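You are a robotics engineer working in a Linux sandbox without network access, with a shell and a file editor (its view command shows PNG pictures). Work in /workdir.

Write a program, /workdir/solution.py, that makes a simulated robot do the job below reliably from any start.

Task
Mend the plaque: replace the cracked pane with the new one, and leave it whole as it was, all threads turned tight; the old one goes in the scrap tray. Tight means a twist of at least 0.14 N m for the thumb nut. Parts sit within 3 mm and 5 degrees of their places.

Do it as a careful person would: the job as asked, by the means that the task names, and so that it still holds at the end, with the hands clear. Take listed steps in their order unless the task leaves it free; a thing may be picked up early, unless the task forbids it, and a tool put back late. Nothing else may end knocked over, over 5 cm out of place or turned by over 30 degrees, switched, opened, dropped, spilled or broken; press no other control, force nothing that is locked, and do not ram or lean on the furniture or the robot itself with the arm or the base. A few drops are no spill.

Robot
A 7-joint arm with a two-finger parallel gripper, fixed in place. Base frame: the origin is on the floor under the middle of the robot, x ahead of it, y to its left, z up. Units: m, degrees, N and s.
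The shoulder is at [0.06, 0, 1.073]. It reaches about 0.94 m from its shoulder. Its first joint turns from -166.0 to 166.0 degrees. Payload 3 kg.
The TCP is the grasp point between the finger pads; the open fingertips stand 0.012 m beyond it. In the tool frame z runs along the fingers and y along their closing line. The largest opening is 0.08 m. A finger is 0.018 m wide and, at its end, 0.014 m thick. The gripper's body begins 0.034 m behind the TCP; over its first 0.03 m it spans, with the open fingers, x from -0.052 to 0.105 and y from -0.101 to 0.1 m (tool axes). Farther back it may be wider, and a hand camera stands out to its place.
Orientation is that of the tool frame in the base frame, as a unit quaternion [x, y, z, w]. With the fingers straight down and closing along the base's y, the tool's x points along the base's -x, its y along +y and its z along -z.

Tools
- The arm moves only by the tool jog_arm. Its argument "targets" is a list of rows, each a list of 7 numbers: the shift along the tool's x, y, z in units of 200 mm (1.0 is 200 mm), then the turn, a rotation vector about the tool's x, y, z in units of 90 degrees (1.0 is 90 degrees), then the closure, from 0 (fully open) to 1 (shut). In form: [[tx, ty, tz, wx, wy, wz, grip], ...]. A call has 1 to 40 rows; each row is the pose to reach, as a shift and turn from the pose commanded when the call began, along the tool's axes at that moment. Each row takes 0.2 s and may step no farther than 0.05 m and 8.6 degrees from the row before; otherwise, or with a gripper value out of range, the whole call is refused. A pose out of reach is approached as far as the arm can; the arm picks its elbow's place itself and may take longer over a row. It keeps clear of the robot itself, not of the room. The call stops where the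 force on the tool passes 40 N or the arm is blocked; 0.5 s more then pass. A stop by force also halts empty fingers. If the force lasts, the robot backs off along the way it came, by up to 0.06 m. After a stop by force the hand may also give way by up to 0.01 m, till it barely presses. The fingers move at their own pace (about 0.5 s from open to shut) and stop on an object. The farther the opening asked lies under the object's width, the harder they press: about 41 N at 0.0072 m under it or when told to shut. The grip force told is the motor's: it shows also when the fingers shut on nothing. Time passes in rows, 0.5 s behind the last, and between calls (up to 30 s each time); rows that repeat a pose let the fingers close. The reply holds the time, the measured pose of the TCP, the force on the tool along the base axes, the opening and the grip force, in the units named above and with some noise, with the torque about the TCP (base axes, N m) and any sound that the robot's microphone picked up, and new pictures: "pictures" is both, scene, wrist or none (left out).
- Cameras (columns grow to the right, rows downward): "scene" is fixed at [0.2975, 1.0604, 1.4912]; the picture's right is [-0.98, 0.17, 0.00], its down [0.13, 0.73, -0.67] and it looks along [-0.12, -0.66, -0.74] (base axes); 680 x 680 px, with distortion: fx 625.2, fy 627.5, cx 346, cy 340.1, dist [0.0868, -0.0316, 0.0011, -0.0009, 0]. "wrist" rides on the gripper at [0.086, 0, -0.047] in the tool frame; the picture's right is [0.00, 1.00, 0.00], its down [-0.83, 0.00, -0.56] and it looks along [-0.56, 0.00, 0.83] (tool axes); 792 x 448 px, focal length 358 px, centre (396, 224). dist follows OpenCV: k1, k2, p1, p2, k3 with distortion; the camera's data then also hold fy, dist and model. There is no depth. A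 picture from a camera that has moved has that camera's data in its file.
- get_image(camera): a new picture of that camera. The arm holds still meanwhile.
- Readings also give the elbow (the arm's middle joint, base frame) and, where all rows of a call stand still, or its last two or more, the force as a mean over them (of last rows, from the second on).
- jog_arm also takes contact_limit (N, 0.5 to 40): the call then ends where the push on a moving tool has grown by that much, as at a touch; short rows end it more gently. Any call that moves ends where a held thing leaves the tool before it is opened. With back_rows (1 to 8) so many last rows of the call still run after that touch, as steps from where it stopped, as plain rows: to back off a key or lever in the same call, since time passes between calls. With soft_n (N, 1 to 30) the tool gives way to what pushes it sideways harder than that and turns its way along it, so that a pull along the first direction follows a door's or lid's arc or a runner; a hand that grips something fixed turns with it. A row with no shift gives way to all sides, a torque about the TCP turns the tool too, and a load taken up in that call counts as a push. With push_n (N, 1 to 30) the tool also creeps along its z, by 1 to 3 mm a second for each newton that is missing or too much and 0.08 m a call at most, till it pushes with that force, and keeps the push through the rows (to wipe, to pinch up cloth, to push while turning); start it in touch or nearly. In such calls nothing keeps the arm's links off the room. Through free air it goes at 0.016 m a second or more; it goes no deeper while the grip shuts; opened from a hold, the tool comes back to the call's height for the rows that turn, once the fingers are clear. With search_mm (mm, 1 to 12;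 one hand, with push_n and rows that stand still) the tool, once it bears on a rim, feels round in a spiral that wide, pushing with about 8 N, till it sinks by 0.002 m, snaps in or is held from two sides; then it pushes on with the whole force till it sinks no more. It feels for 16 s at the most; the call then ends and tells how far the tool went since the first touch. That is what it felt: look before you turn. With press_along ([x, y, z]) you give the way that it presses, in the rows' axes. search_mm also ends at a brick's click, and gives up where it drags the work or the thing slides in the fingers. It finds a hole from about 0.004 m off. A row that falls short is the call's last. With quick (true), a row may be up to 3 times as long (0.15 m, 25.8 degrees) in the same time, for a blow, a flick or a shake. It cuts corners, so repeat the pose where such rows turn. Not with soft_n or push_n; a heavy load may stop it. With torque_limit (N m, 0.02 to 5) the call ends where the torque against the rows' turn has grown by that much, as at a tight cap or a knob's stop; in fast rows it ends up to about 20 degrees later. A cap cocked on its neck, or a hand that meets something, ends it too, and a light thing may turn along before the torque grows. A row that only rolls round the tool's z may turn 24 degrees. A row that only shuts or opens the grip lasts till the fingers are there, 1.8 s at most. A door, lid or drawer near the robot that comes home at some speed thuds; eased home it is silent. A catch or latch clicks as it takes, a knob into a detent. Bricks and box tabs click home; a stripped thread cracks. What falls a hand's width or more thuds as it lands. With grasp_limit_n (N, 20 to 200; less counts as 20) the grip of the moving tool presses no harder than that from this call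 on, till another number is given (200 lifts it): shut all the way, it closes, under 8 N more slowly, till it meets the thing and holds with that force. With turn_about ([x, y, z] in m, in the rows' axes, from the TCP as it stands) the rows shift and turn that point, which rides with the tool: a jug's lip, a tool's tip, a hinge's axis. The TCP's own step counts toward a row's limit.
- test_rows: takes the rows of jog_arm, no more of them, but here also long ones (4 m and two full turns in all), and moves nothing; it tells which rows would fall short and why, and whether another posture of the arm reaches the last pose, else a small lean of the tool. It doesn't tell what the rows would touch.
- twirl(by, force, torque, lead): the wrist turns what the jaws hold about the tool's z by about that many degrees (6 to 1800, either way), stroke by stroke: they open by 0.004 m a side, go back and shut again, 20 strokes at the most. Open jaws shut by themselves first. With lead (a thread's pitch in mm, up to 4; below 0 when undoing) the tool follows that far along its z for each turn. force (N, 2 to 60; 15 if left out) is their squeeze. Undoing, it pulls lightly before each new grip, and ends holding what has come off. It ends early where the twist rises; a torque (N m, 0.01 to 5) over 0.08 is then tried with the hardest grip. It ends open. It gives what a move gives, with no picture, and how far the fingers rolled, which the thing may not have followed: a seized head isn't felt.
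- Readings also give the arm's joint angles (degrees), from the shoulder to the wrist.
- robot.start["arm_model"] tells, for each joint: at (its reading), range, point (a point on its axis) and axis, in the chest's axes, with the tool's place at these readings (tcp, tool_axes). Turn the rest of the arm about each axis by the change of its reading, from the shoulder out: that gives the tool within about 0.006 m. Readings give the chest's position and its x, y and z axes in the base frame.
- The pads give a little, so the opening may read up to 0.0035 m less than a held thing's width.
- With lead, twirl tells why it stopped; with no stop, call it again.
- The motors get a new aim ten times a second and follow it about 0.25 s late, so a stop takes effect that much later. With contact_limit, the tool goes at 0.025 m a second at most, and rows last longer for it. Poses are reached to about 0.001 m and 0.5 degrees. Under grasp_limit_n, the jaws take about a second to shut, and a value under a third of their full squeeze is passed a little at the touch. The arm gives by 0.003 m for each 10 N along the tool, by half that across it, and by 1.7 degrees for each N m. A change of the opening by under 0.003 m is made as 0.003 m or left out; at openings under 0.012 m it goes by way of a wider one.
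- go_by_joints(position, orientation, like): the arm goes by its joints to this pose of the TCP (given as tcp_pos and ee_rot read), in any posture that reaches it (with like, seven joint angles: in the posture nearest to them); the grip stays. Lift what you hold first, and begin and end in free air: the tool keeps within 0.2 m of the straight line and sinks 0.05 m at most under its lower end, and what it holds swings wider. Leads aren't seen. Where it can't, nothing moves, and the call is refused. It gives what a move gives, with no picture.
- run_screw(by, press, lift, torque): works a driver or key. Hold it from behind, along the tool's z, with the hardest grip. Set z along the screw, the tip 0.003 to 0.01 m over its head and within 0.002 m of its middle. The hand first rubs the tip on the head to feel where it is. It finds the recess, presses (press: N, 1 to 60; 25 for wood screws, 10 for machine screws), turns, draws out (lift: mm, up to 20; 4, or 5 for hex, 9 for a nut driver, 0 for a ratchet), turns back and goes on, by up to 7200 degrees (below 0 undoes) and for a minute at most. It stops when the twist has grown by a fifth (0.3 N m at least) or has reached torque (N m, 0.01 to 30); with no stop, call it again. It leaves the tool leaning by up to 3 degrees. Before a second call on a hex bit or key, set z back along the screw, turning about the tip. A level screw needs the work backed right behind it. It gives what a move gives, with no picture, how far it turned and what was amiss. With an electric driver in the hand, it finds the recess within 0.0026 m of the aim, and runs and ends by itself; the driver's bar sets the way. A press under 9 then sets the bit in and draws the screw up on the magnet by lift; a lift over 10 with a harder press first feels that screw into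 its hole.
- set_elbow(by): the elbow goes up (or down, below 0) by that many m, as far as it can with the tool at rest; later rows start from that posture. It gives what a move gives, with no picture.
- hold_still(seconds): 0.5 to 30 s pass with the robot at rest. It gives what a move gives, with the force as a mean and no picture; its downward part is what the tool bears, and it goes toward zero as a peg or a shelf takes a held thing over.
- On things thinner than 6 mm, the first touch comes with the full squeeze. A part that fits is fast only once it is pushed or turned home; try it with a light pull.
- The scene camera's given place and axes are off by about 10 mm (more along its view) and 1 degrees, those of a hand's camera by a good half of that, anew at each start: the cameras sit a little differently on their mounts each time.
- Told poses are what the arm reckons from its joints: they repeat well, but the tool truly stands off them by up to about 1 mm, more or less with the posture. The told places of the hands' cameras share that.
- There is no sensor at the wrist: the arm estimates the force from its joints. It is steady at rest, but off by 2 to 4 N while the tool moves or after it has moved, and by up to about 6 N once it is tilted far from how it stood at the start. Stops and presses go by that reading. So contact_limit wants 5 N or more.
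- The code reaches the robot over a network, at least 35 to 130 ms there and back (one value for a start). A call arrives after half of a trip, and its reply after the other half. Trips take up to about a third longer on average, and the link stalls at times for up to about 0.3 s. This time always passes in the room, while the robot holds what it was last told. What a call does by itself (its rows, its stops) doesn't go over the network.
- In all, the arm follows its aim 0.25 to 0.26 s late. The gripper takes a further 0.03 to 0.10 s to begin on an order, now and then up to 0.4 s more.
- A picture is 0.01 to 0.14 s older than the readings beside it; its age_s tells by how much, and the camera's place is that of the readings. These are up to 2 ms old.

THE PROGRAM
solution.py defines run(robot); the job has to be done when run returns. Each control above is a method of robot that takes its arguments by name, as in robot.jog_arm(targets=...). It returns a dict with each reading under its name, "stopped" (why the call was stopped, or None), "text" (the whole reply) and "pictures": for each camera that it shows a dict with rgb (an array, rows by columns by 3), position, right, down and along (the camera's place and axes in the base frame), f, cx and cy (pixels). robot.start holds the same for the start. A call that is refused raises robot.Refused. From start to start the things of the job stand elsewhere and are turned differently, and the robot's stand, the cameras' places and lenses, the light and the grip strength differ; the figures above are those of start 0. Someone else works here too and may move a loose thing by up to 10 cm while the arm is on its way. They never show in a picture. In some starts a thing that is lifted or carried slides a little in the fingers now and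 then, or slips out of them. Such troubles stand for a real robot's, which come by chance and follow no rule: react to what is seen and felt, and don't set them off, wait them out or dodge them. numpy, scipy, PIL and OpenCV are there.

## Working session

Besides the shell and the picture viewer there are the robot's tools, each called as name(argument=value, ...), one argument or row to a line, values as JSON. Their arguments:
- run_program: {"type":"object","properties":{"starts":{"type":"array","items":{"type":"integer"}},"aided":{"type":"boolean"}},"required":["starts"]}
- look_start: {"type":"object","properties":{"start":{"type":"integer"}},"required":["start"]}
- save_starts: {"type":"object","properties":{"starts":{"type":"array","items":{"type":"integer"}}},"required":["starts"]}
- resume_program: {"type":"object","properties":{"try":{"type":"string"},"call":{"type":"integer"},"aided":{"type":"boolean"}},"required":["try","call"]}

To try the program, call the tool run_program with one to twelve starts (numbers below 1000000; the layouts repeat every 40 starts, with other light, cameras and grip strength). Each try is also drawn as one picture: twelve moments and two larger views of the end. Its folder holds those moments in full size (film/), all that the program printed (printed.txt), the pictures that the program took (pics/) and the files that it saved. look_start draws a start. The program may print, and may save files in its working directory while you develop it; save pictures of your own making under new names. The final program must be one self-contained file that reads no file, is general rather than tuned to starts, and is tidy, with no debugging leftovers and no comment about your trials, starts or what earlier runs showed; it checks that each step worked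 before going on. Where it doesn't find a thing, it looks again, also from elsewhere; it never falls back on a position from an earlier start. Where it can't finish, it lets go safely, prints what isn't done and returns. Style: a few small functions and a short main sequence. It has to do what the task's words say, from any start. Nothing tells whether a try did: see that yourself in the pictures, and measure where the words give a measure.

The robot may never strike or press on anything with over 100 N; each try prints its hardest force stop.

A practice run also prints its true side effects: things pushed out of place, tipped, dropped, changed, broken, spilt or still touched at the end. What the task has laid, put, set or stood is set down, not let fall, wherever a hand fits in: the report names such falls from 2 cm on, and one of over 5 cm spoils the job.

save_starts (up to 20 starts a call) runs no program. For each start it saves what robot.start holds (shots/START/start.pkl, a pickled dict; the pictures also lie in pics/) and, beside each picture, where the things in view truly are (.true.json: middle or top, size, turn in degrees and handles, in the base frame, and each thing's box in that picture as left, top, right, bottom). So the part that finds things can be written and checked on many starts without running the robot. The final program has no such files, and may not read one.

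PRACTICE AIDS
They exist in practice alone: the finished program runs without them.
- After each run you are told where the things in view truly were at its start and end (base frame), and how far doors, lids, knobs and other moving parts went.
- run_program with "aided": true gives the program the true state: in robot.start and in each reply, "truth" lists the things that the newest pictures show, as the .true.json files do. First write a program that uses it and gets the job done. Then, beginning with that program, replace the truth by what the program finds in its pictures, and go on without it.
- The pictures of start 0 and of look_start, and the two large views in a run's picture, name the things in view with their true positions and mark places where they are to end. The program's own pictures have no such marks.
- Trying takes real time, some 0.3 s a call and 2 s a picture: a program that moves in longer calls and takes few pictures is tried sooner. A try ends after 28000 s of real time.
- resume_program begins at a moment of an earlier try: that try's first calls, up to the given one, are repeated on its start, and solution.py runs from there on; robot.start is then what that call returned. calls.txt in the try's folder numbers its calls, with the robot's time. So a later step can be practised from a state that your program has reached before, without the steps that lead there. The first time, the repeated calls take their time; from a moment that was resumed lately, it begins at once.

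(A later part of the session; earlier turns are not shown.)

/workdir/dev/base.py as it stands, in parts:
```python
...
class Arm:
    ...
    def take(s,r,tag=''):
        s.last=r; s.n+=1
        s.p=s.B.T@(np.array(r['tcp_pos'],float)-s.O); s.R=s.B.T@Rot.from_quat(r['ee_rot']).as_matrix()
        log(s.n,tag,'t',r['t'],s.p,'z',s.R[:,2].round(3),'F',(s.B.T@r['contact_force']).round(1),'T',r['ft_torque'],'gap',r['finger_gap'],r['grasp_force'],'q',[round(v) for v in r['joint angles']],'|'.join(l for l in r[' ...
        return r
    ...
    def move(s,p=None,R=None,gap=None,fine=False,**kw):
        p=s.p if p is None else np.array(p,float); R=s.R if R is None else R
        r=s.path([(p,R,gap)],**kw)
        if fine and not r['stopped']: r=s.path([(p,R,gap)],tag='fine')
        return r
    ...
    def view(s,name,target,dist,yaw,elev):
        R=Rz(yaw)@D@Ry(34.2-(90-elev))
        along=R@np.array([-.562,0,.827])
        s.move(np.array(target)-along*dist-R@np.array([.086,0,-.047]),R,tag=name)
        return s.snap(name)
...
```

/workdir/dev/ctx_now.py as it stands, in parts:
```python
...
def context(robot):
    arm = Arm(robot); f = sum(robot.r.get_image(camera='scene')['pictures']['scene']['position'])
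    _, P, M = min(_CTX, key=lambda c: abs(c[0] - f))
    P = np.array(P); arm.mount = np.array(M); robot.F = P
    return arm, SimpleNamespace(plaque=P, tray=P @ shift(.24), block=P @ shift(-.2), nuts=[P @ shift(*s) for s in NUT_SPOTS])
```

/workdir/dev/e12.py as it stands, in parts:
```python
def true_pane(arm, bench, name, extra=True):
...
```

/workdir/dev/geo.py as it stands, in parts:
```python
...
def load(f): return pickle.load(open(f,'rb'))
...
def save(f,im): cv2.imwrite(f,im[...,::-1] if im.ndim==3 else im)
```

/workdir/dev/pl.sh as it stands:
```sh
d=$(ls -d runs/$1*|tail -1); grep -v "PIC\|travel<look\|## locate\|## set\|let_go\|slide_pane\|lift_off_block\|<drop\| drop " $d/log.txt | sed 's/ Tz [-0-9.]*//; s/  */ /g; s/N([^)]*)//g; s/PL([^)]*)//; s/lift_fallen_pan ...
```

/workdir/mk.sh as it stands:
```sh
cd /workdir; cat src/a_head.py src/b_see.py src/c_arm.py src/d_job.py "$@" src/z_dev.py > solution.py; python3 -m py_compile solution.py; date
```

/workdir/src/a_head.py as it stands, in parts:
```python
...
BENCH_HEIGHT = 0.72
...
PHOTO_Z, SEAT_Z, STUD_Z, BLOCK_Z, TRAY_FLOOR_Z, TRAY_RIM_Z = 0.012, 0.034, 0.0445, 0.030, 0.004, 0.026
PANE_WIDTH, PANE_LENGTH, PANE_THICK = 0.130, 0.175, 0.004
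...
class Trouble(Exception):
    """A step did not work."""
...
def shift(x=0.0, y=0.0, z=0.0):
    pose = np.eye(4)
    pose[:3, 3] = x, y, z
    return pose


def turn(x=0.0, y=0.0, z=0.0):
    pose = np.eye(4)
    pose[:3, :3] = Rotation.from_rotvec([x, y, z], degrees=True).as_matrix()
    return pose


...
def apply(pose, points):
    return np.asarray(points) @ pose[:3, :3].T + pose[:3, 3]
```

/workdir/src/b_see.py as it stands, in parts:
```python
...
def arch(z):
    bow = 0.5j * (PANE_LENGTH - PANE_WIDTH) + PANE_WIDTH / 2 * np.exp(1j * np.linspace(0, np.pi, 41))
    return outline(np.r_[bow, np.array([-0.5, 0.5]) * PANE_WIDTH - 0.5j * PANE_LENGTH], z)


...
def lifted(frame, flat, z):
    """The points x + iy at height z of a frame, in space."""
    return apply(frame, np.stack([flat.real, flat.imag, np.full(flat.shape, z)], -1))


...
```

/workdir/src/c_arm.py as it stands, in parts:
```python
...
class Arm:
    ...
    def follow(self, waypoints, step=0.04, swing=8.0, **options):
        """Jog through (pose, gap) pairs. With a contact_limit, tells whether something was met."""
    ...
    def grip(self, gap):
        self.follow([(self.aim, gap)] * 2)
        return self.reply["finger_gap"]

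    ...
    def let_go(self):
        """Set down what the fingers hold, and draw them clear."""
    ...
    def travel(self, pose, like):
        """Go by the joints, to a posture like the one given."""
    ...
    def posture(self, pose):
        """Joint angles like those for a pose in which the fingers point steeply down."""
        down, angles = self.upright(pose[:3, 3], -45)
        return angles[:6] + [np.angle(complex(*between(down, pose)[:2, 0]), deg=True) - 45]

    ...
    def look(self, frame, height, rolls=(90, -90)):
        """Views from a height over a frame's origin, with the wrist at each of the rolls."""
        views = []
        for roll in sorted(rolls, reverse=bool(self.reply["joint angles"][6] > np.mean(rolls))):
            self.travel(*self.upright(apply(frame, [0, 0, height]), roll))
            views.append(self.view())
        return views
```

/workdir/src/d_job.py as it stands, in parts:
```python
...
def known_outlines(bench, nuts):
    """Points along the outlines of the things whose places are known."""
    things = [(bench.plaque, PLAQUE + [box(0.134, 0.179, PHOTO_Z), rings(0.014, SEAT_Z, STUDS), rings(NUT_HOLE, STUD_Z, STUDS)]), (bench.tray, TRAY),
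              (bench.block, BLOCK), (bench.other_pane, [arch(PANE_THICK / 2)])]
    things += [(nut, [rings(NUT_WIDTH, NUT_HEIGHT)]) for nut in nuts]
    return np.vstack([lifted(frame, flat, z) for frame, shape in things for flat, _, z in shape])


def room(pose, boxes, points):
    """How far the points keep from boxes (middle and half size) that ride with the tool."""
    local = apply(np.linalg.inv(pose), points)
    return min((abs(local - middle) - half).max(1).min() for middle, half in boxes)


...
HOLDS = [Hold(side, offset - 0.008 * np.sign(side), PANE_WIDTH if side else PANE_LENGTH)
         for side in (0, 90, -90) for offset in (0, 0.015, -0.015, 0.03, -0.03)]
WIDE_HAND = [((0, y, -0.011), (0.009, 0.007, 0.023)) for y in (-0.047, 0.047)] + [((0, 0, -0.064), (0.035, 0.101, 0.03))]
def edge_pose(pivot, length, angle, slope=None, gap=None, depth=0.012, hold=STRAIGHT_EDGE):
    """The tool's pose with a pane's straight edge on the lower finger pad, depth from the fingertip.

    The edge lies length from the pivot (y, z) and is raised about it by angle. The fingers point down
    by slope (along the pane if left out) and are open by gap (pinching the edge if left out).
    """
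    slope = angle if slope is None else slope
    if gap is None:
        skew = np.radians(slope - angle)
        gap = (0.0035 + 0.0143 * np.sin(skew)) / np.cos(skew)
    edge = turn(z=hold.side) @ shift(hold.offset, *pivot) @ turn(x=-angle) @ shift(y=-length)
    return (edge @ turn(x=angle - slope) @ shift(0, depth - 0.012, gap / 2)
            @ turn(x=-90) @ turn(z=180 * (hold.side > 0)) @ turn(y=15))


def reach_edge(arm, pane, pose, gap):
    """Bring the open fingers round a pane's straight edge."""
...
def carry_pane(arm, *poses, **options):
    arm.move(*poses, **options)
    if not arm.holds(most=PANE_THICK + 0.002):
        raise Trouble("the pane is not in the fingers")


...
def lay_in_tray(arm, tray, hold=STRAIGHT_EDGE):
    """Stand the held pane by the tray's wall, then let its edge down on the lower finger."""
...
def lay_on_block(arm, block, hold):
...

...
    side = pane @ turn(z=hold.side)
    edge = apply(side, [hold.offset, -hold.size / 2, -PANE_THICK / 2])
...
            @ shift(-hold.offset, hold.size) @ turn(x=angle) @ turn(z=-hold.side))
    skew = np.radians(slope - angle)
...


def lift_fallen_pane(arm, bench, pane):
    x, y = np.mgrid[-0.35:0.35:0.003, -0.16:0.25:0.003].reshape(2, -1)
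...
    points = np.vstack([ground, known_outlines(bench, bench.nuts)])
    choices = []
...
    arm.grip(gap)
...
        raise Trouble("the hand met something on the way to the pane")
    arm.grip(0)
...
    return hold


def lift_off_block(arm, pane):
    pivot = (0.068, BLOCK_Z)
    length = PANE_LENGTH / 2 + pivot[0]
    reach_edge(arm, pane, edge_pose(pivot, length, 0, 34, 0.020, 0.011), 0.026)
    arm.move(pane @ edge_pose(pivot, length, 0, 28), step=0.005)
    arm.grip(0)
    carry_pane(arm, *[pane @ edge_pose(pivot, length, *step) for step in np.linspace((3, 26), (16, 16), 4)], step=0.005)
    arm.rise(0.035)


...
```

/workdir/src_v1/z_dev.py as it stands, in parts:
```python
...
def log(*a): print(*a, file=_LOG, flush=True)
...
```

resume_program(
  try="035_start2019",
  call=146,
  aided=true,
)

```text
start 2019: the program ran to its end; ended at 684 s after 111 calls; force stops 0; side effects: none; picture: runs/040_start2019/film.png
truly, at the start (base frame, m): new pane middle [0.262, 0.742, 0.752], turned -45.0 degrees; thumb nut middle [0.32, 0.585, 0.765], turned -45.0 degrees; thumb nut middle [0.387, 0.518, 0.765], turned -45.0 degrees; thumb nut middle [0.452, 0.65, 0.765], turned -45.0 degrees; cracked pane middle [0.403, 0.601, 0.756], turned -45.0 degrees; scrap top [0.573, 0.431, 0.724], turned -45.0 degrees
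truly, at the end (base frame, m): new pane middle [0.379, 0.69, 0.731], turned -52.0 degrees; thumb nut middle [0.438, 0.471, 0.727], turned -105.0 degrees; thumb nut middle [0.403, 0.438, 0.727], turned -99.0 degrees; thumb nut middle [0.471, 0.506, 0.727], turned -102.0 degrees; cracked pane middle [0.59, 0.446, 0.726], turned -44.0 degrees; scrap top [0.577, 0.435, 0.724], turned -45.0 degrees; arched plaque middle [0.403, 0.601, 0.742], turned -45.0 degrees; silver pickup picture middle [0.489, 0.947, 0.72], its own corners [[0.328, 0.94, 0.72], [0.454, 0.79, 0.72], [0.649, 0.954, 0.72], [0.524, 1.103, 0.72]], 100% lying open; purple brochure page middle [0.511, 0.952, 0.72], its own corners [[0.472, 0.781, 0.72], [0.686, 0.977, 0.72], [0.551, 1.124, 0.72], [0.337, 0.928, 0.721]], 100% lying open; black pickup picture middle [0.523, 0.957, 0.721], its own corners [[0.492, 0.777, 0.72], [0.702, 0.987, 0.72], [0.553, 1.136, 0.72], [0.343, 0.926, 0.721]], 100% lying open
1020, in fetch
    if pane is None: raise Trouble('not on block')
                     ^^^^^^^^^^^^^^^^^^^^^^^^^^^^^
<run_path>.Trouble: not on block
```

```bash
cd /workdir && sh dev/pl.sh 040 | head -90
```

```text
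 >> NEW(-200.3,-25.4,32 y-0 t0 h4)    OLD(241.8,21.8,6 y1 t0 h4) 
 >> NEW(-200.3,-23.9,33 y-0 t1 h8)
 >> NEW(-200.3,-22.5,51 y-0 t16 h52)
 >> NEW(-199.6,-23.2,86 y-0 t16 h53)
 >> NEW(-49.5,24.3,85 y-0 t18 h57) TR(240.4,4.9,13 y-0 t0 h26)
 >> NEW(-53.0,22.2,55 y8 t32 h117)
 >> NEW(-80.6,30.1,16 y-7 t9 h31)
 >> NEW(-82.0,30.1,11 y-7 t9 h23)
## true [-82. 30. 11.] -7.0 9 [-3. -8. -7.] 0.42
## hold Hold(side=0, offset=np.float64(0.0), size=0.175) [65, 0.006, np.float64(-0.0007799732359123797)]
37 travel<LF go_b t540 [-88.7 -38.7 125.2] F [ 1. -1. -1.] g 35.5 0 q 92 40 -23 104 -26 31 -28 
38 grip<LF [-88.7 -38.7 125.1] F [ 1. -1. -1.] g 79.7 0 q 92 40 -23 104 -26 31 -28 
39 LF [-88.5 -38.1 60.7] F [ 2. -1. -1.] g 79.7 0 q 91 48 -22 101 -26 26 -24 
40 LF [-89. -38.4 35.3] F [ 0. -1. -2.] g 79.7 0 q 91 51 -22 100 -27 24 -23 
41 LF [-84.2 -3.3 99.6] F [ 2. -3. -2.] g 79.7 0 q 100 50 -35 100 -32 20 -14 
 >> NEW(-81.3,35.0,11 y-7 t8 h23)
42 LF [-87.3 -30.3 78.5] F [ 1. -0. 0.] g 0.0 33 q 104 51 -37 105 -34 17 -8 
43 grip<LF [-87.4 -30.3 78.6] F [ 1. -0. 0.] g 0.0 33 q 104 51 -37 105 -34 17 -9 
44 carry_pane<LF [-81.9 14. 194.2] F [ 1. 0. -2.] g 0.0 33 q 98 40 -32 100 -32 27 -21 
!! the pane is not in the fingers
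## true [-81. 35. 11.] -7.0 8 [-0. -6. -7.] 0.44
## hold Hold(side=0, offset=np.float64(0.0), size=0.175) [65, 0.006, np.float64(-0.0019618770614272165)]
66 travel<LF go_b t597 [-88.6 -33.8 123.1] F [ 2. -2. -2.] g 35.8 0 q 92 41 -22 103 -25 31 -28 
67 grip<LF [-88.6 -34.1 123.8] F [ 2. -2. -2.] g 80.0 0 q 92 40 -22 103 -26 31 -28 
68 LF [-88.8 -33.7 58.2] F [ 1. -1. -1.] g 80.0 0 q 91 49 -22 100 -26 26 -25 
69 LF [-89.2 -33.5 35.4] F [ 1. -1. 4.] g 79.7 0 q 90 52 -21 98 -26 25 -24 
70 LF [-84.6 1.9 103.7] F [ 3. -2. -1.] g 80.0 0 q 99 50 -34 100 -32 20 -14 
 >> NEW(-80.5,40.0,11 y-7 t8 h23)
71 LF [-87.1 -25.5 82.4] F [ 1. -0. -1.] g 0.0 32 q 103 51 -36 104 -34 17 -9 
72 grip<LF [-87.4 -25.4 82.6] F [ 1. -0. -1.] g 0.0 32 q 103 51 -36 104 -34 17 -9 
73 carry_pane<LF [-81.5 19.2 198. ] F [ 2. -0. -1.] g 0.0 32 q 97 40 -32 99 -32 28 -22 
!! the pane is not in the fingers
## true [-81. 40. 11.] -7.0 8 [-1. -8. -5.] 0.43
## hold Hold(side=0, offset=np.float64(0.0), size=0.175) [65, 0.006, np.float64(-0.002416959570550611)]
95 travel<LF go_b t653 [-85.9 -27.3 122.8] F [ 1. 0. -0.] g 35.8 0 q 91 41 -22 102 -25 30 -31 
96 grip<LF [-85.9 -27.3 122.8] F [ 1. 0. -0.] g 80.0 0 q 91 41 -22 102 -25 30 -31 
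97 LF [-87.1 -27.2 58.3] F [ 1. -1. -0.] g 80.0 0 q 90 49 -22 99 -26 26 -28 
98 LF [-86.3 -27.6 35.1] F [ 0. -3. 4.] g 80.0 0 q 89 52 -21 98 -26 24 -27 
99 LF [-83.8 7.8 100.9] F [ 2. -3. -3.] g 80.0 0 q 99 51 -35 99 -30 18 -17 
 >> NEW(-79.8,46.3,11 y-7 t8 h23)
100 LF [-85.6 -19.1 78.9] F [ 1. -1. -1.] g 0.0 33 q 103 52 -37 103 -32 15 -12 
101 grip<LF [-85.6 -19.6 79. ] F [ 2. -1. -1.] g 0.0 33 q 103 52 -37 104 -32 15 -12 
102 carry_pane<LF [-81.2 24.9 194.8] F [ 3. -2. -3.] g 0.0 32 q 97 41 -32 98 -31 26 -24 
!! the pane is not in the fingers
Traceback (most recent call last):
 File "solution.py", line 1115, in run
 try: _run(SPY)
 ~~~~^^^^^
 File "solution.py", line 1032, in run
 fetch(arm, bench); drop(arm, bench, *spec)
 ~~~~~^^^^^^^^^^^^
 File "solution.py", line 1020, in fetch
 if pane is None: raise Trouble('not on block')
 ^^^^^^^^^^^^^^^^^^^^^^^^^^^^^
<run_path>.Trouble: not on block

!! 1020, in fetch
 if pane is None: raise Trouble('not on block')
 ^^^^^^^^^^^^^^^^^^^^^^^^^^^^^
<run_path>.Trouble: not on block
```

```bash
cd /workdir && head -3 runs/040_start2019/calls.txt && python - <<'EOF'
p='src/d_job.py'; s=open(p).read()
a=s.index('def hook_poses('); b=s.index('def lift_off_block(')
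s=s[:a]+'''def pinch_poses(pane, hold, slope, depth):
    """The opening and the tool's poses to pinch a fallen pane's edge from above and stand the pane up."""
    side = pane @ turn(z=hold.side)
    edge = apply(side, [hold.offset, -hold.size / 2, -PANE_THICK / 2])
    angle = np.degrees(np.arcsin(-side[2, 1]))
    foot = (shift(*edge) @ turn(z=np.angle(complex(*side[:2, 0]), deg=True)) @ turn(x=-angle)
            @ shift(-hold.offset, hold.size) @ turn(x=angle) @ turn(z=-hold.side))
    skew = np.radians(slope - angle)
    gap = (PANE_THICK + depth * np.sin(skew)) / np.cos(skew)
    steps = np.linspace((angle, slope, gap, depth), (55, 55, PANE_THICK, 0.012), 12)
    return gap + 0.01, [foot @ edge_pose((0, 0), hold.size, *step, hold) for step in steps]


def lift_fallen_pane(arm, bench, pane):
    x, y = np.mgrid[-0.35:0.35:0.003, -0.16:0.25:0.003].reshape(2, -1)
    ground = apply(bench.plaque, np.c_[x, y, np.where((abs(x) < 0.078) & (abs(y) < 0.1), PHOTO_Z, 0)])
    points = np.vstack([ground, known_outlines(bench, bench.nuts)])
    choices = []
    for hold, (slope, depth) in product(_HOLDS or HOLDS, _WAYS):
        gap, poses = pinch_poses(pane, hold, slope, depth)
        hand = [((0, gap / 2 * y + 0.007 * y, -0.011), (0.009, 0.007, 0.023)) for y in (-1, 1)] + [((0, 0, -0.064), (0.035, 0.101, 0.03))]
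        clear = room(poses[0], hand, points)
        merit = min(clear, 0.012) - abs(hold.offset + 0.008 * np.sign(hold.side)) / 3 - gap / 10 + depth
        if 0 < gap < 0.08: choices.append(((min(clear, 0.001), merit), hold, gap, poses, slope, depth, round(float(clear), 4)))
    _, hold, gap, poses, *more = max(choices, key=lambda choice: choice[0])
    log('## hold', hold.side, hold.offset, round(gap, 3), more)
    arm.travel(poses[0] @ shift(z=-0.09), arm.posture(poses[0]))
    arm.grip(gap)
    arm.move(poses[0] @ shift(z=-0.025), step=0.02)
    if arm.move(poses[0], step=0.003, contact_limit=8):
        raise Trouble("the hand met something on the way to the pane")
    arm.grip(0)
    carry_pane(arm, *poses, shift(z=0.06) @ poses[-1], step=0.01)
    return hold


'''+s[b:]
open(p,'w').write(s)
EOF
cat > dev/e13.py <<'EOF'
def truth(arm, name='new pane'):
    return [t for t in arm.robot.get_image(camera='scene')['truth'] + arm.robot.get_image(camera='wrist')['truth'] if t['name'] == name][0]
def run(robot):
    global _HOLDS, _WAYS
    arm, bench = context(robot)
    bench.other_pane = bench.plaque @ shift(.24, .023, .004); bench.tray = bench.plaque @ shift(.24, .006)
    for side, slope, depth in ((90, 65, .006), (-90, 75, .006), (0, 75, .004), (90, 82, .004)):
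        log('#### try', side, slope, depth)
        _HOLDS = [h for h in HOLDS if h.side == side][:1]; _WAYS = [(slope, depth)]
        try:
            t = truth(arm)
            if t['tilt']: break
            pane = shift(*t['centre']) @ turn(z=t['yaw'])
            hold = lift_fallen_pane(arm, bench, pane); t = truth(arm)
            log('## in hand', (apply(np.linalg.inv(arm.pose @ turn(y=-15)), t['centre']) * 1e3).round(1))
            lay_on_block(arm, bench.block, hold)
        except (Trouble, robot.Refused) as e:
            log('!!', e); arm.let_go()
EOF
./mk.sh dev/ctx_now.py dev/e13.py
```

```text
1 0.1 s get_image
2 6.0 s go_by_joints
3 6.1 s get_image
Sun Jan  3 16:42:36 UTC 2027
```

resume_program(
  try="035_start2019",
  call=146,
  aided=true,
)

```text
start 2019: the program ran to its end; ended at 539 s after 44 calls; force stops 0; side effects: rg pane on the floor; picture: runs/041_start2019/film.png
truly, at the start (base frame, m): new pane middle [0.262, 0.742, 0.752], turned -45.0 degrees; thumb nut middle [0.32, 0.585, 0.765], turned -45.0 degrees; thumb nut middle [0.387, 0.518, 0.765], turned -45.0 degrees; thumb nut middle [0.452, 0.65, 0.765], turned -45.0 degrees; cracked pane middle [0.403, 0.601, 0.756], turned -45.0 degrees; scrap top [0.573, 0.431, 0.724], turned -45.0 degrees
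truly, at the end (base frame, m): new pane middle [-0.61, 0.997, 0.002], turned 73.0 degrees; thumb nut middle [0.438, 0.471, 0.727], turned -105.0 degrees; thumb nut middle [0.403, 0.438, 0.727], turned -99.0 degrees; thumb nut middle [0.471, 0.506, 0.727], turned -102.0 degrees; cracked pane middle [0.59, 0.446, 0.726], turned -44.0 degrees; scrap top [0.577, 0.435, 0.724], turned -45.0 degrees; arched plaque middle [0.403, 0.601, 0.742], turned -45.0 degrees; silver pickup picture middle [0.489, 0.947, 0.72], its own corners [[0.328, 0.94, 0.72], [0.454, 0.79, 0.72], [0.649, 0.954, 0.72], [0.524, 1.103, 0.72]], 100% lying open; purple brochure page middle [0.511, 0.952, 0.72], its own corners [[0.472, 0.781, 0.72], [0.686, 0.977, 0.72], [0.551, 1.124, 0.72], [0.337, 0.928, 0.721]], 100% lying open; black pickup picture middle [0.523, 0.957, 0.721], its own corners [[0.492, 0.777, 0.72], [0.702, 0.987, 0.72], [0.553, 1.136, 0.72], [0.343, 0.926, 0.721]], 100% lying open
```

```bash
cd /workdir && sh dev/pl.sh 041 | grep -v "travel<LF" | head -80
```

```text
#### try 90 65 0.006
 >> NEW(-200.3,-25.4,32 y-0 t0 h4)    OLD(241.8,21.8,6 y1 t0 h4) 
## hold 90 -0.008 0.032 [65, 0.006, 0.0055]
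 >> TR(240.4,4.9,13 y-0 t0 h26)
4 grip<LF [-106.1 -10.6 119. ] F [0. 1. 1.] g 32.6 0 q 55 52 11 76 22 62 2 
5 LF [-133.3 -27.4 62.5] F [-3. 0. -0.] g 32.6 0 q 57 56 12 77 22 56 2 
6 LF [-143.2 -33.4 40.1] F [1. 1. 3.] g 32.6 0 q 58 59 12 76 22 54 2 
7 grip<LF [-143.2 -33.4 40.2] F [-0. 1. 1.] g 0.0 33 q 58 59 12 76 22 54 2 
 >> NEW(-226.4,-27.4,32 y2 t0 h4)
8 carry_pane<LF [-192.4 -33.4 198.2] F [-1. 2. -1.] g 0.0 33 q 54 47 20 78 27 61 4 
!! the pane is not in the fingers
#### try -90 75 0.006
## hold -90 0.008 0.048 [75, 0.006, 0.0066]
!! it found no way there; nothing moved
#### try 0 75 0.004
## hold 0 0.0 0.04 [75, 0.004, 0.0144]
23 grip<LF [-246.8 -125.8 125.5] F [ 2. 1. -1.] g 40.0 0 q 98 42 -13 94 -18 45 -34 
24 LF [-230.2 -108.9 64.7] F [-0. -1. 1.] g 40.0 0 q 95 48 -12 92 -19 40 -33 
25 LF [-224.1 -102.3 42. ] F [ 1. -1. -1.] g 40.0 0 q 94 51 -12 91 -19 38 -33 
26 grip<LF [-224. -102.5 42.1] F [ 2. -1. -1.] g 0.0 33 q 94 51 -12 91 -19 38 -33 
 >> NEW(-226.4,-11.8,36 y2 t6 h21)
27 carry_pane<LF [-225.6 -38.8 234.2] F [ 0. -1. -2.] g 0.0 33 q 103 38 -25 92 -30 38 -26 
 >> NEW(-227.1,-11.1,32 y2 t0 h4)
!! the pane is not in the fingers
#### try 90 82 0.004
## hold 90 -0.008 0.067 [82, 0.004, 0.003]
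35 grip<LF [-177.5 6.1 127.6] F [-1. -2. -0.] g 66.9 0 q 65 69 11 41 3 82 22 
36 LF [-185.7 -11.7 65.9] F [-0. -0. 1.] g 66.9 0 q 66 69 11 50 3 72 22 
37 LF [-189.1 -17.6 42.8] F [0. 1. 3.] g 66.9 0 q 66 71 12 51 3 70 22 
38 grip<LF [-188.2 -15.2 47.2] F [2. 0. 8.] g 0.0 32 q 66 70 11 50 2 70 22 
 >> NEW(-255.4,-13.8,32 y5 t0 h4)
39 carry_pane<LF [-218.9 -18.7 198. ] F [-0. 0. -1.] g 0.0 31 q 52 54 27 67 18 65 9 heard: thud
 >> NEW(-998.0,-432.6,-718 y118 t0 h4)
!! the pane is not in the fingers
```

```bash
cd /workdir && python - <<'EOF'
p='src/d_job.py'; s=open(p).read()
a=s.index('def pinch_poses('); b=s.index('def lift_off_block(')
s=s[:a]+'''def hook_way(pane, hold, slope, depth):
    """Poses and openings that put the lower finger under a fallen pane's edge, raise it, pinch it and stand it up."""
    side = pane @ turn(z=hold.side)
    edge = apply(side, [hold.offset, -hold.size / 2, -PANE_THICK / 2])
    foot = max(lifted(pane, arch(0)[0], -PANE_THICK / 2)[:, 2].min(), BENCH_HEIGHT)
    angle, raised = np.degrees(np.arcsin(np.array([edge[2] - foot, 0.075]) / hold.size))
    frame = (shift(*edge) @ turn(z=np.angle(complex(*side[:2, 0]), deg=True)) @ turn(x=-angle)
             @ shift(-hold.offset, hold.size) @ turn(x=angle) @ turn(z=-hold.side))
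    steps = [*np.linspace((angle, slope, 0.08, depth), (raised, 50, 0.08, 0.016), 12),
             *np.linspace((raised, 50, 0.075, 0.016), (raised, 50, 0.015, 0.016), 13)]
    return ([(frame @ edge_pose((-0.015, 0), hold.size, *steps[0], hold), 0.08)]
            + [(frame @ edge_pose((0, 0), hold.size, *step, hold), step[2]) for step in steps]
            + [(frame @ edge_pose((0, 0), hold.size, step, 50, None, 0.016, hold), 0) for step in (raised, raised, 42, 50)])


def plan_hook(arm, bench, pane):
    x, y = np.mgrid[-0.35:0.4:0.003, -0.16:0.25:0.003].reshape(2, -1)
    ground = apply(bench.plaque, np.c_[x, y, np.where((abs(x) < 0.078) & (abs(y) < 0.1), PHOTO_Z, 0)])
    points = np.vstack([ground, known_outlines(bench, bench.nuts)])
    choices = []
    for hold, (slope, depth) in product(_HOLDS or HOLDS, _WAYS):
        way = hook_way(pane, hold, slope, depth)
        if np.linalg.norm(apply(way[0][0], [0, 0, -0.207]) - arm.shoulder) > 0.78: continue
        clear = min(room(pose, WIDE_HAND, points) for pose, _ in way[:2])
        merit = min(clear, 0.012) - abs(hold.offset + 0.008 * np.sign(hold.side)) / 3 - slope / 2000 + depth
        choices.append(((min(clear, 0.001), merit), hold, way, slope, depth, round(float(clear), 4)))
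    _, hold, way, *more = max(choices, key=lambda choice: choice[0])
    log('## hold', hold.side, hold.offset, more)
    return hold, way


def lift_fallen_pane(arm, bench, pane):
    hold, ((outside, gap), *way) = plan_hook(arm, bench, pane)
    arm.travel(shift(z=0.09) @ outside, arm.posture(outside))
    arm.grip(gap)
    arm.move(shift(z=0.025) @ outside, step=0.02)
    if arm.move(outside, step=0.003, contact_limit=8):
        raise Trouble("the hand met something on the way to the pane")
    arm.follow(way[:12], step=0.005); _peek(arm)
    arm.follow(way[12:], step=0.005)
    carry_pane(arm, shift(z=0.06) @ arm.aim, step=0.01)
    return hold


'''+s[b:]
open(p,'w').write(s)
s=open('dev/e13.py').read()
s=s.replace("((90, 65, .006), (-90, 75, .006), (0, 75, .004), (90, 82, .004))","((90, 45, .011), (0, 55, .008), (90, 55, .005), (0, 63, .008), (90, 70, .008))")
s=s.replace("if t['tilt']: break","if t['tilt'] or abs(apply(np.linalg.inv(bench.block), t['centre'])[0]) > .02: break")
s="def _peek(arm): arm.robot.get_image(camera='wrist')\n"+s
open('dev/e13.py','w').write(s)
EOF
./mk.sh dev/ctx_now.py dev/e13.py
```

```text
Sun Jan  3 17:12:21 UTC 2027
```

resume_program(
  try="035_start2019",
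  call=146,
  aided=true,
)

```text
start 2019: the program ran to its end; ended at 553 s after 45 calls; force stops 0; side effects: none; picture: runs/042_start2019/film.png
truly, at the start (base frame, m): new pane middle [0.262, 0.742, 0.752], turned -45.0 degrees; thumb nut middle [0.32, 0.585, 0.765], turned -45.0 degrees; thumb nut middle [0.387, 0.518, 0.765], turned -45.0 degrees; thumb nut middle [0.452, 0.65, 0.765], turned -45.0 degrees; cracked pane middle [0.403, 0.601, 0.756], turned -45.0 degrees; scrap top [0.573, 0.431, 0.724], turned -45.0 degrees
truly, at the end (base frame, m): new pane middle [0.233, 0.744, 0.752], turned -46.0 degrees; thumb nut middle [0.438, 0.471, 0.727], turned -105.0 degrees; thumb nut middle [0.403, 0.438, 0.727], turned -99.0 degrees; thumb nut middle [0.471, 0.506, 0.727], turned -102.0 degrees; cracked pane middle [0.59, 0.446, 0.726], turned -44.0 degrees; scrap top [0.577, 0.435, 0.724], turned -45.0 degrees; arched plaque middle [0.403, 0.601, 0.742], turned -45.0 degrees; silver pickup picture middle [0.489, 0.947, 0.72], its own corners [[0.328, 0.94, 0.72], [0.454, 0.79, 0.72], [0.649, 0.954, 0.72], [0.524, 1.103, 0.72]], 100% lying open; purple brochure page middle [0.511, 0.952, 0.72], its own corners [[0.472, 0.781, 0.72], [0.686, 0.977, 0.72], [0.551, 1.124, 0.72], [0.337, 0.928, 0.721]], 100% lying open; black pickup picture middle [0.523, 0.957, 0.721], its own corners [[0.492, 0.777, 0.72], [0.702, 0.987, 0.72], [0.553, 1.136, 0.72], [0.343, 0.926, 0.721]], 100% lying open
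```

```bash
cd /workdir && sh dev/pl.sh 042 | grep -v "travel<LF\|grip<LF" | sed 's/ q .*//' | head -90
```

```text
#### try 90 45 0.011
 >> NEW(-200.3,-25.4,32 y-0 t0 h4)    OLD(241.8,21.8,6 y1 t0 h4) 
## hold 90 -0.008 [45, 0.011, -0.0046]
 >> TR(240.4,4.9,13 y-0 t0 h26)
5 LF [-148.5 -33.4 84.3] F [-2. 1. 2.] g 80.0 0
6 LF [-147.8 -33.5 59.4] F [-1. -1. 2.] g 80.0 0
7 LF [-192.2 -33.2 127.8] F [ 1. 1. -1.] g 80.0 0
 >> NEW(-213.0,-25.3,32 y-0 t0 h4)
9 LF [-185.7 -33.7 127.7] F [-0. 2. -0.] g 0.0 32
10 carry_pane<LF [-185.1 -33.4 187.8] F [-2. -2. -0.] g 0.0 32
!! the pane is not in the fingers
#### try 0 55 0.008
## hold 0 0.0 [55, 0.008, 0.0099]
19 LF [-213.1 -96.9 81.3] F [-0. -1. -1.] g 80.0 0
20 LF [-213.1 -97. 56.1] F [ 2. -1. 1.] g 80.0 0
21 LF [-213.1 -62.6 127.6] F [ 1. -1. -3.] g 80.0 0
 >> NEW(-212.3,-17.5,32 y-0 t0 h4)
23 LF [-213.1 -46.4 161.9] F [-0. -1. -2.] g 0.0 33
24 carry_pane<LF [-213.6 -46.6 222.3] F [ 0. -2. -3.] g 0.0 33
!! the pane is not in the fingers
#### try 90 55 0.005
## hold 90 -0.008 [55, 0.005, 0.0059]
33 LF [-161.5 -26. 83.8] F [ 0. -2. 1.] g 80.0 0
34 LF [-161.5 -25.7 59. ] F [-2. -2. 2.] g 80.0 0
35 LF [-204.5 -25.8 128. ] F [-2. 1. -0.] g 80.0 0
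 >> NEW(-221.5,-18.2,32 y-1 t0 h4)
37 LF [-197.7 -25.9 127.4] F [-1. 0. -1.] g 0.0 33
38 carry_pane<LF [-198.2 -26.1 187.2] F [-1. 0. 2.] g 0.0 33
!! the pane is not in the fingers
#### try 0 63 0.008
```

```bash
cd /workdir && cat > dev/e14.py <<'EOF'
def run(robot):
    arm, bench = context(robot)
    def now():
        t = [t for t in arm.reply['truth'] if t['name'] == 'new pane'][0]
        return t, apply(np.linalg.inv(bench.plaque), t['centre']) * 1e3
    robot.get_image(camera='scene'); arm.view(); arm.take(robot.hold_still(seconds=.5))
    first = True
    for slope, depth in ((25, .012), (33, .012), (40, .012), (40, .02), (48, .02), (56, .02)):
        t, c = now()
        pane = shift(*t['centre'][:2], .72) @ turn(z=t['yaw'])
        pose = edge_pose((0, BLOCK_Z), PANE_LENGTH / 2, 0, slope, .08, depth)
        if first: reach_edge(arm, pane, shift(y=-.003) @ pose, .08); first = False
        else: arm.move(pane @ shift(y=-.01) @ pose, pane @ shift(y=-.003) @ pose, step=.005)
        robot.get_image(camera='scene'); arm.view()
        arm.move(pane @ pose, step=.002); out = []
        for k in range(4):
            t, c2 = now(); out.append(f"dy{c2[1]-c[1]:.0f} top{(t['foot_top_z'][1]-.754)*1e3:.0f}")
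            if k < 3: arm.move(shift(z=.004) @ arm.aim, step=.002)
        log('## R', slope, depth, *out)
        arm.move(pane @ shift(y=-.002) @ pose, pane @ shift(y=-.01) @ pose, step=.003)
EOF
./mk.sh dev/ctx_now.py dev/e14.py
```

```text
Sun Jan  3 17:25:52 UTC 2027
```

resume_program(
  try="035_start2019",
  call=146,
  aided=true,
)

```text
start 2019: the program ran to its end; ended at 534 s after 55 calls; force stops 0; side effects: none; picture: runs/043_start2019/film.png
truly, at the start (base frame, m): new pane middle [0.262, 0.742, 0.752], turned -45.0 degrees; thumb nut middle [0.32, 0.585, 0.765], turned -45.0 degrees; thumb nut middle [0.387, 0.518, 0.765], turned -45.0 degrees; thumb nut middle [0.452, 0.65, 0.765], turned -45.0 degrees; cracked pane middle [0.403, 0.601, 0.756], turned -45.0 degrees; scrap top [0.573, 0.431, 0.724], turned -45.0 degrees
truly, at the end (base frame, m): new pane middle [0.251, 0.733, 0.752], turned -45.0 degrees; thumb nut middle [0.438, 0.471, 0.727], turned -105.0 degrees; thumb nut middle [0.403, 0.438, 0.727], turned -99.0 degrees; thumb nut middle [0.471, 0.506, 0.727], turned -102.0 degrees; cracked pane middle [0.59, 0.446, 0.726], turned -44.0 degrees; scrap top [0.577, 0.435, 0.724], turned -45.0 degrees; arched plaque middle [0.403, 0.601, 0.742], turned -45.0 degrees; silver pickup picture middle [0.489, 0.947, 0.72], its own corners [[0.328, 0.94, 0.72], [0.454, 0.79, 0.72], [0.649, 0.954, 0.72], [0.524, 1.103, 0.72]], 100% lying open; purple brochure page middle [0.511, 0.952, 0.72], its own corners [[0.472, 0.781, 0.72], [0.686, 0.977, 0.72], [0.551, 1.124, 0.72], [0.337, 0.928, 0.721]], 100% lying open; black pickup picture middle [0.523, 0.957, 0.721], its own corners [[0.492, 0.777, 0.72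], [0.702, 0.987, 0.72], [0.553, 1.136, 0.72], [0.343, 0.926, 0.721]], 100% lying open; scrap tray middle [0.577, 0.435, 0.733], turned -45.0 degrees
```

```bash
cd /workdir && grep "## R\|Error\|Trouble" runs/043*/log.txt | cut -c1-200; python - <<'EOF'
import pickle,glob,numpy as np
from PIL import Image
fs=[f for f in sorted(glob.glob('/workdir/runs/043*/0*.pkl'))]
ims=[pickle.load(open(f,'rb'))['rgb'] for f in fs]
ims=[i for i in ims if i.shape[1]==792]
Image.fromarray(ims[3][250:448,100:700]).resize((1200,396),Image.LANCZOS).save('/workdir/pics/pad.png')
EOF
```

```text
## R 25 0.012 dy0 top0 dy0 top4 dy0 top8 dy1 top11
## R 33 0.012 dy0 top0 dy1 top3 dy1 top7 dy1 top10
## R 40 0.012 dy0 top0 dy1 top3 dy1 top7 dy1 top11
## R 40 0.02 dy0 top0 dy1 top3 dy1 top6 dy1 top11
## R 48 0.02 dy1 top0 dy1 top3 dy2 top5 dy3 top9
## R 56 0.02 dy0 top0 dy1 top2 dy1 top6 dy2 top9
```

View /workdir/pics/pad.png

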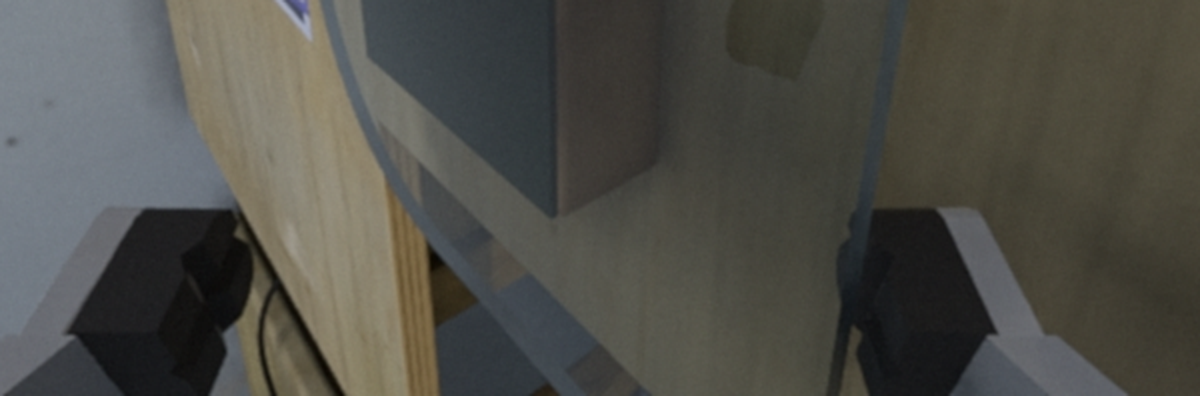

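```bash
cd /workdir && sed -i 's/(raised, 50, 0.08, 0.016)/(raised, 50, 0.08, 0.018)/; s/(raised, 50, 0.075, 0.016), (raised, 50, 0.015, 0.016)/(raised, 50, 0.075, 0.018), (raised, 50, 0.015, 0.018)/; s/step, 50, None, 0.016, hold/step, 50, None, 0.018, hold/' src/d_job.py && sed -i 's/((90, 45, .011), (0, 55, .008), (90, 55, .005), (0, 63, .008), (90, 70, .008))/((90, 55, .016), (0, 55, .014), (90, 65, .016), (0, 45, .013), (0, 65, .014))/' dev/e13.py && ./mk.sh dev/ctx_now.py dev/e13.py
```

```text
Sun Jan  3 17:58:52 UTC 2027
```

resume_program(
  try="035_start2019",
  call=146,
  aided=true,
)

```text
start 2019: the program ran to its end; ended at 552 s after 45 calls; force stops 0; side effects: rg pane on the floor; picture: runs/044_start2019/film.png
truly, at the start (base frame, m): new pane middle [0.262, 0.742, 0.752], turned -45.0 degrees; thumb nut middle [0.32, 0.585, 0.765], turned -45.0 degrees; thumb nut middle [0.387, 0.518, 0.765], turned -45.0 degrees; thumb nut middle [0.452, 0.65, 0.765], turned -45.0 degrees; cracked pane middle [0.403, 0.601, 0.756], turned -45.0 degrees; scrap top [0.573, 0.431, 0.724], turned -45.0 degrees
truly, at the end (base frame, m): thumb nut middle [0.438, 0.471, 0.727], turned -105.0 degrees; thumb nut middle [0.403, 0.438, 0.727], turned -99.0 degrees; thumb nut middle [0.471, 0.506, 0.727], turned -102.0 degrees; cracked pane middle [0.59, 0.446, 0.726], turned -44.0 degrees; scrap top [0.577, 0.435, 0.724], turned -45.0 degrees; arched plaque middle [0.403, 0.601, 0.742], turned -45.0 degrees; silver pickup picture middle [0.489, 0.947, 0.72], its own corners [[0.328, 0.94, 0.72], [0.454, 0.79, 0.72], [0.649, 0.954, 0.72], [0.524, 1.103, 0.72]], 100% lying open; purple brochure page middle [0.511, 0.952, 0.72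], its own corners [[0.472, 0.781, 0.72], [0.686, 0.977, 0.72], [0.551, 1.124, 0.72], [0.337, 0.928, 0.721]], 100% lying open; black pickup picture middle [0.523, 0.957, 0.721], its own corners [[0.492, 0.777, 0.72], [0.702, 0.987, 0.72], [0.553, 1.136, 0.72], [0.343, 0.926, 0.721]], 100% lying open
~~~~~~~~~~~~~~~~~~~~~~~~~~~~~~~~~~~~~~~~~~~~~~~~~~~~~~~~~~~~~~~~~~~~~~~~~~~~~~~~~~~~~~~~~~~~~~~~~~~~~~~~~~~~~~^^^
IndexError: list index out of range
```

```bash
cd /workdir && sh dev/pl.sh 044 | grep -v "travel<LF\|grip<LF" | sed 's/ q .*//' | head -100
```

```text
#### try 90 55 0.016
 >> NEW(-200.3,-25.4,32 y-0 t0 h4)    OLD(241.8,21.8,6 y1 t0 h4) 
## hold 90 -0.008 [55, 0.016, -0.0003]
 >> TR(240.4,4.9,13 y-0 t0 h26)
5 LF [-155.3 -33.2 74.8] F [-1. 1. 1.] g 80.0 0
6 LF [-155.1 -34. 50. ] F [-1. 0. 2.] g 80.0 0
7 LF [-193.7 -33.2 126.2] F [ 2. 0. -1.] g 80.0 0
 >> NEW(-214.4,-25.3,32 y-0 t0 h4)
9 LF [-187.2 -32.9 126.6] F [ 0. 1. -0.] g 0.0 32
10 carry_pane<LF [-187.1 -33.4 186.2] F [-1. -1. -0.] g 0.0 32
!! the pane is not in the fingers
#### try 0 55 0.014
## hold 0 0.0 [55, 0.014, 0.0062]
19 LF [-214.9 -93.8 75.9] F [-1. 0. 0.] g 80.0 0
20 LF [-214.5 -94.5 51.7] F [ 1. -1. -1.] g 80.0 0
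21 LF [-214.8 -61.3 126.2] F [ 2. -0. -4.] g 80.0 0
 >> NEW(-215.1,-10.5,32 y-0 t0 h4)
23 LF [-214.6 -45.2 160.4] F [ 0. -2. -1.] g 0.0 33
24 carry_pane<LF [-214.4 -45. 220.7] F [ 1. -1. -3.] g 0.0 34
!! the pane is not in the fingers
#### try 90 65 0.016
## hold 90 -0.008 [65, 0.016, 0.0052]
33 LF [-173.4 -19.1 68.4] F [ 0. -1. 2.] g 80.0 0
34 LF [-172.9 -18.7 43.1] F [-1. -0. 1.] g 80.0 0
35 LF [-208.2 -18.3 126.9] F [-0. -0. -0.] g 80.0 0
 >> NEW(-497.9,4.7,-718 y165 t180 h4)
37 LF [-202.1 -19.1 125.9] F [ 0. 1. -0.] g 0.0 32
38 carry_pane<LF [-202. -18.7 186.3] F [-0. -0. 0.] g 0.0 33
!! the pane is not in the fingers
#### try 0 45 0.013
Traceback (most recent call last):
 File "solution.py", line 1092, in run
 try: _run(SPY)
 ~~~~^^^^^
 File "solution.py", line 1011, in run
 t = truth(arm)
 File "solution.py", line 1002, in truth
 return [t for t in arm.robot.get_image(camera='scene')['truth'] + arm.robot.get_image(camera='wrist')['truth'] if t['name'] == name][0]
 ~~~~~~~~~~~~~~~~~~~~~~~~~~~~~~~~~~~~~~~~~~~~~~~~~~~~~~~~~~~~~~~~~~~~~~~~~~~~~~~~~~~~~~~~~~~~~~~~~~~~~~~~~~~~~~~~~~~~~~~~~~~~~^^^
IndexError: list index out of range

!! ~~~~~~~~~~~~~~~~~~~~~~~~~~~~~~~~~~~~~~~~~~~~~~~~~~~~~~~~~~~~~~~~~~~~~~~~~~~~~~~~~~~~~~~~~~~~~~~~~~~~~~~~~~~~~~^^^
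IndexError: list index out of range
```

```bash
cd /workdir && python - <<'EOF'
p='src/d_job.py'; s=open(p).read()
s=s.replace("@ turn(z=180 * (hold.side > 0)) @ turn(y=15))","@ turn(z=180 * (hold.side > 0)) @ turn(y=15 * (hold.side <= 0)))")
s=s.replace('''(raised, 50, 0.08, 0.018), 12),
             *np.linspace((raised, 50, 0.075, 0.018), (raised, 50, 0.015, 0.018), 13)]''','''(raised, 42, 0.08, 0.02), 12),
             *np.linspace((raised, 42, 0.075, 0.02), (raised, 45, 0.015, 0.018), 13)]''')
s=s.replace("step, 50, None, 0.018, hold), 0) for step in (raised, raised, 42, 50)","step, 45, None, 0.018, hold), 0) for step in (raised, raised, 40, 45)")
s=s.replace("    arm.follow(way[:12], step=0.005); _peek(arm)\n    arm.follow(way[12:], step=0.005)\n","    for a, b in ((0, 1), (1, 4), (4, 8), (8, 12), (12, 27), (27, 40)): arm.follow(way[a:b], step=0.005)\n")
s=s.replace("((0, 0, -0.064), (0.035, 0.101, 0.03))]\n\n","((0, 0, -0.064), (0.03, 0.101, 0.03))]\n\n")
s=s.replace("slope / 2000 + depth","slope / 1000")
open(p,'w').write(s)
EOF
cat > dev/e15.py <<'EOF'
_HOLDS = None; _WAYS = [(33, .015), (38, .015), (43, .017), (48, .018)]
def run(robot):
    arm, bench = context(robot)
    bench.other_pane = bench.block @ shift(z=BLOCK_Z)
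    try:
        pane = true_pane(arm, bench, 'cracked pane')
        lay_in_tray(arm, bench.tray, lift_fallen_pane(arm, bench, pane))
    except (Trouble, robot.Refused) as e:
        log('!!', e); arm.let_go()
    arm.look(bench.tray, .2, [0])
EOF
./mk.sh dev/ctx_now.py dev/drops.py dev/e12.py dev/e15.py
```

```text
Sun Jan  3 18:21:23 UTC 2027
```

resume_program(
  try="035_start2023",
  call=110,
  aided=true,
)

```text
start 2023: the program ran to its end; ended at 449 s after 35 calls; force stops 0; side effects: none; picture: runs/045_start2023/film.png
truly, at the start (base frame, m): new pane middle [0.262, 0.672, 0.752], turned -45.0 degrees; thumb nut middle [0.32, 0.515, 0.765], turned -45.0 degrees; thumb nut middle [0.387, 0.447, 0.765], turned -45.0 degrees; thumb nut middle [0.452, 0.579, 0.765], turned -45.0 degrees; cracked pane middle [0.403, 0.53, 0.756], turned -45.0 degrees; scrap top [0.573, 0.361, 0.724], turned -45.0 degrees; scrap tray middle [0.573, 0.361, 0.733], turned -45.0 degrees; arched plaque middle [0.403, 0.53, 0.742], turned -45.0 degrees
truly, at the end (base frame, m): new pane middle [0.262, 0.672, 0.752], turned -45.0 degrees; thumb nut middle [0.436, 0.401, 0.727], turned -103.0 degrees; thumb nut middle [0.402, 0.366, 0.727], turned -95.0 degrees; thumb nut middle [0.471, 0.435, 0.727], turned -99.0 degrees; cracked pane middle [0.394, 0.649, 0.73], turned -55.0 degrees; scrap top [0.573, 0.361, 0.724], turned -45.0 degrees; scrap tray middle [0.573, 0.361, 0.733], turned -45.0 degrees; arched plaque middle [0.403, 0.531, 0.742], turned -45.0 degrees; wall bumper middle [0.757, 0.176, 0.735], turned -45.0 degrees; wall bumper middle [0.791, 0.21, 0.735], turned -45.0 degrees; brass hanger middle [0.74, 0.125, 0.735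], turned -45.0 degrees; wall bumper middle [0.791, 0.142, 0.735], turned -45.0 degrees; wall bumper middle [0.825, 0.176, 0.735], turned -45.0 degrees; large picture frame middle [0.711, 0.64, 0.727], turned 138.0 degrees; grey frame glass middle [0.711, 0.64, 0.727], turned 138.0 degrees; spotted backing board middle [0.711, 0.64, 0.724], turned 138.0 degrees
```

```bash
cd /workdir && sh dev/pl.sh 045 | grep -v "grip<LF" | sed 's/NEW([^)]*)//' | head -60
```

```text
 >>    OLD(-60.5,73.4,25 y-9 t21 h50)  TR(239.6,1.0,13 y0 t0 h26)
## true [-60. 73. 25.] -9.0 21 [ -2. -20. -9.] 0.49
## hold 90 -0.023 [38, 0.015, 0.0045]
18 travel<LF go_b t424 [-14.4 43.9 166.7] F [-2. 0. -0.] g 36.0 0 q 12 45 43 105 39 38 -24 
20 LF [-14.9 43.5 101.9] F [-2. 1. -2.] g 79.9 0 q 13 53 41 102 38 35 -28 
21 LF [-14.8 44. 77. ] F [-1. 2. -1.] g 79.9 0 q 14 56 40 101 37 34 -29 
22 LF [-29.8 46.4 77.3] F [-2. 2. -3.] g 79.9 0 q 16 56 41 100 38 33 -28 
 >> OLD(-62.6,74.1,25 y-9 t21 h50)
23 LF [-34.2 47.3 84.2] F [-2. 1. -3.] g 79.9 0 q 17 55 40 100 37 32 -27 
 >> OLD(-66.1,74.8,28 y-9 t24 h56)
24 LF [-42.2 48.6 94. ] F [-1. 1. -2.] g 79.9 0 q 18 53 39 100 36 32 -24 
 >> OLD(-72.5,75.5,32 y-9 t29 h66)
25 LF [-50.9 49.4 102.6] F [-0. 0. -2.] g 79.9 0 q 20 52 39 101 36 31 -22 
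 >> OLD(-78.2,76.9,36 y-9 t33 h75)
26 LF [-25.2 45.8 76. ] F [-1. -0. -2.] g 0.0 26 q 20 52 36 101 34 31 -22 
 >> OLD(-90.9,76.8,10 y-10 t7 h20)
27 LF [-38.2 47.3 91.7] F [ 0. 1. -2.] g 0.0 25 q 21 51 36 101 34 31 -20 
28 carry_pane<LF [-37.5 47.3 151.3] F [-1. 1. -2.] g 0.0 26 q 20 44 38 103 34 35 -17 
!! the pane is not in the fingers
```

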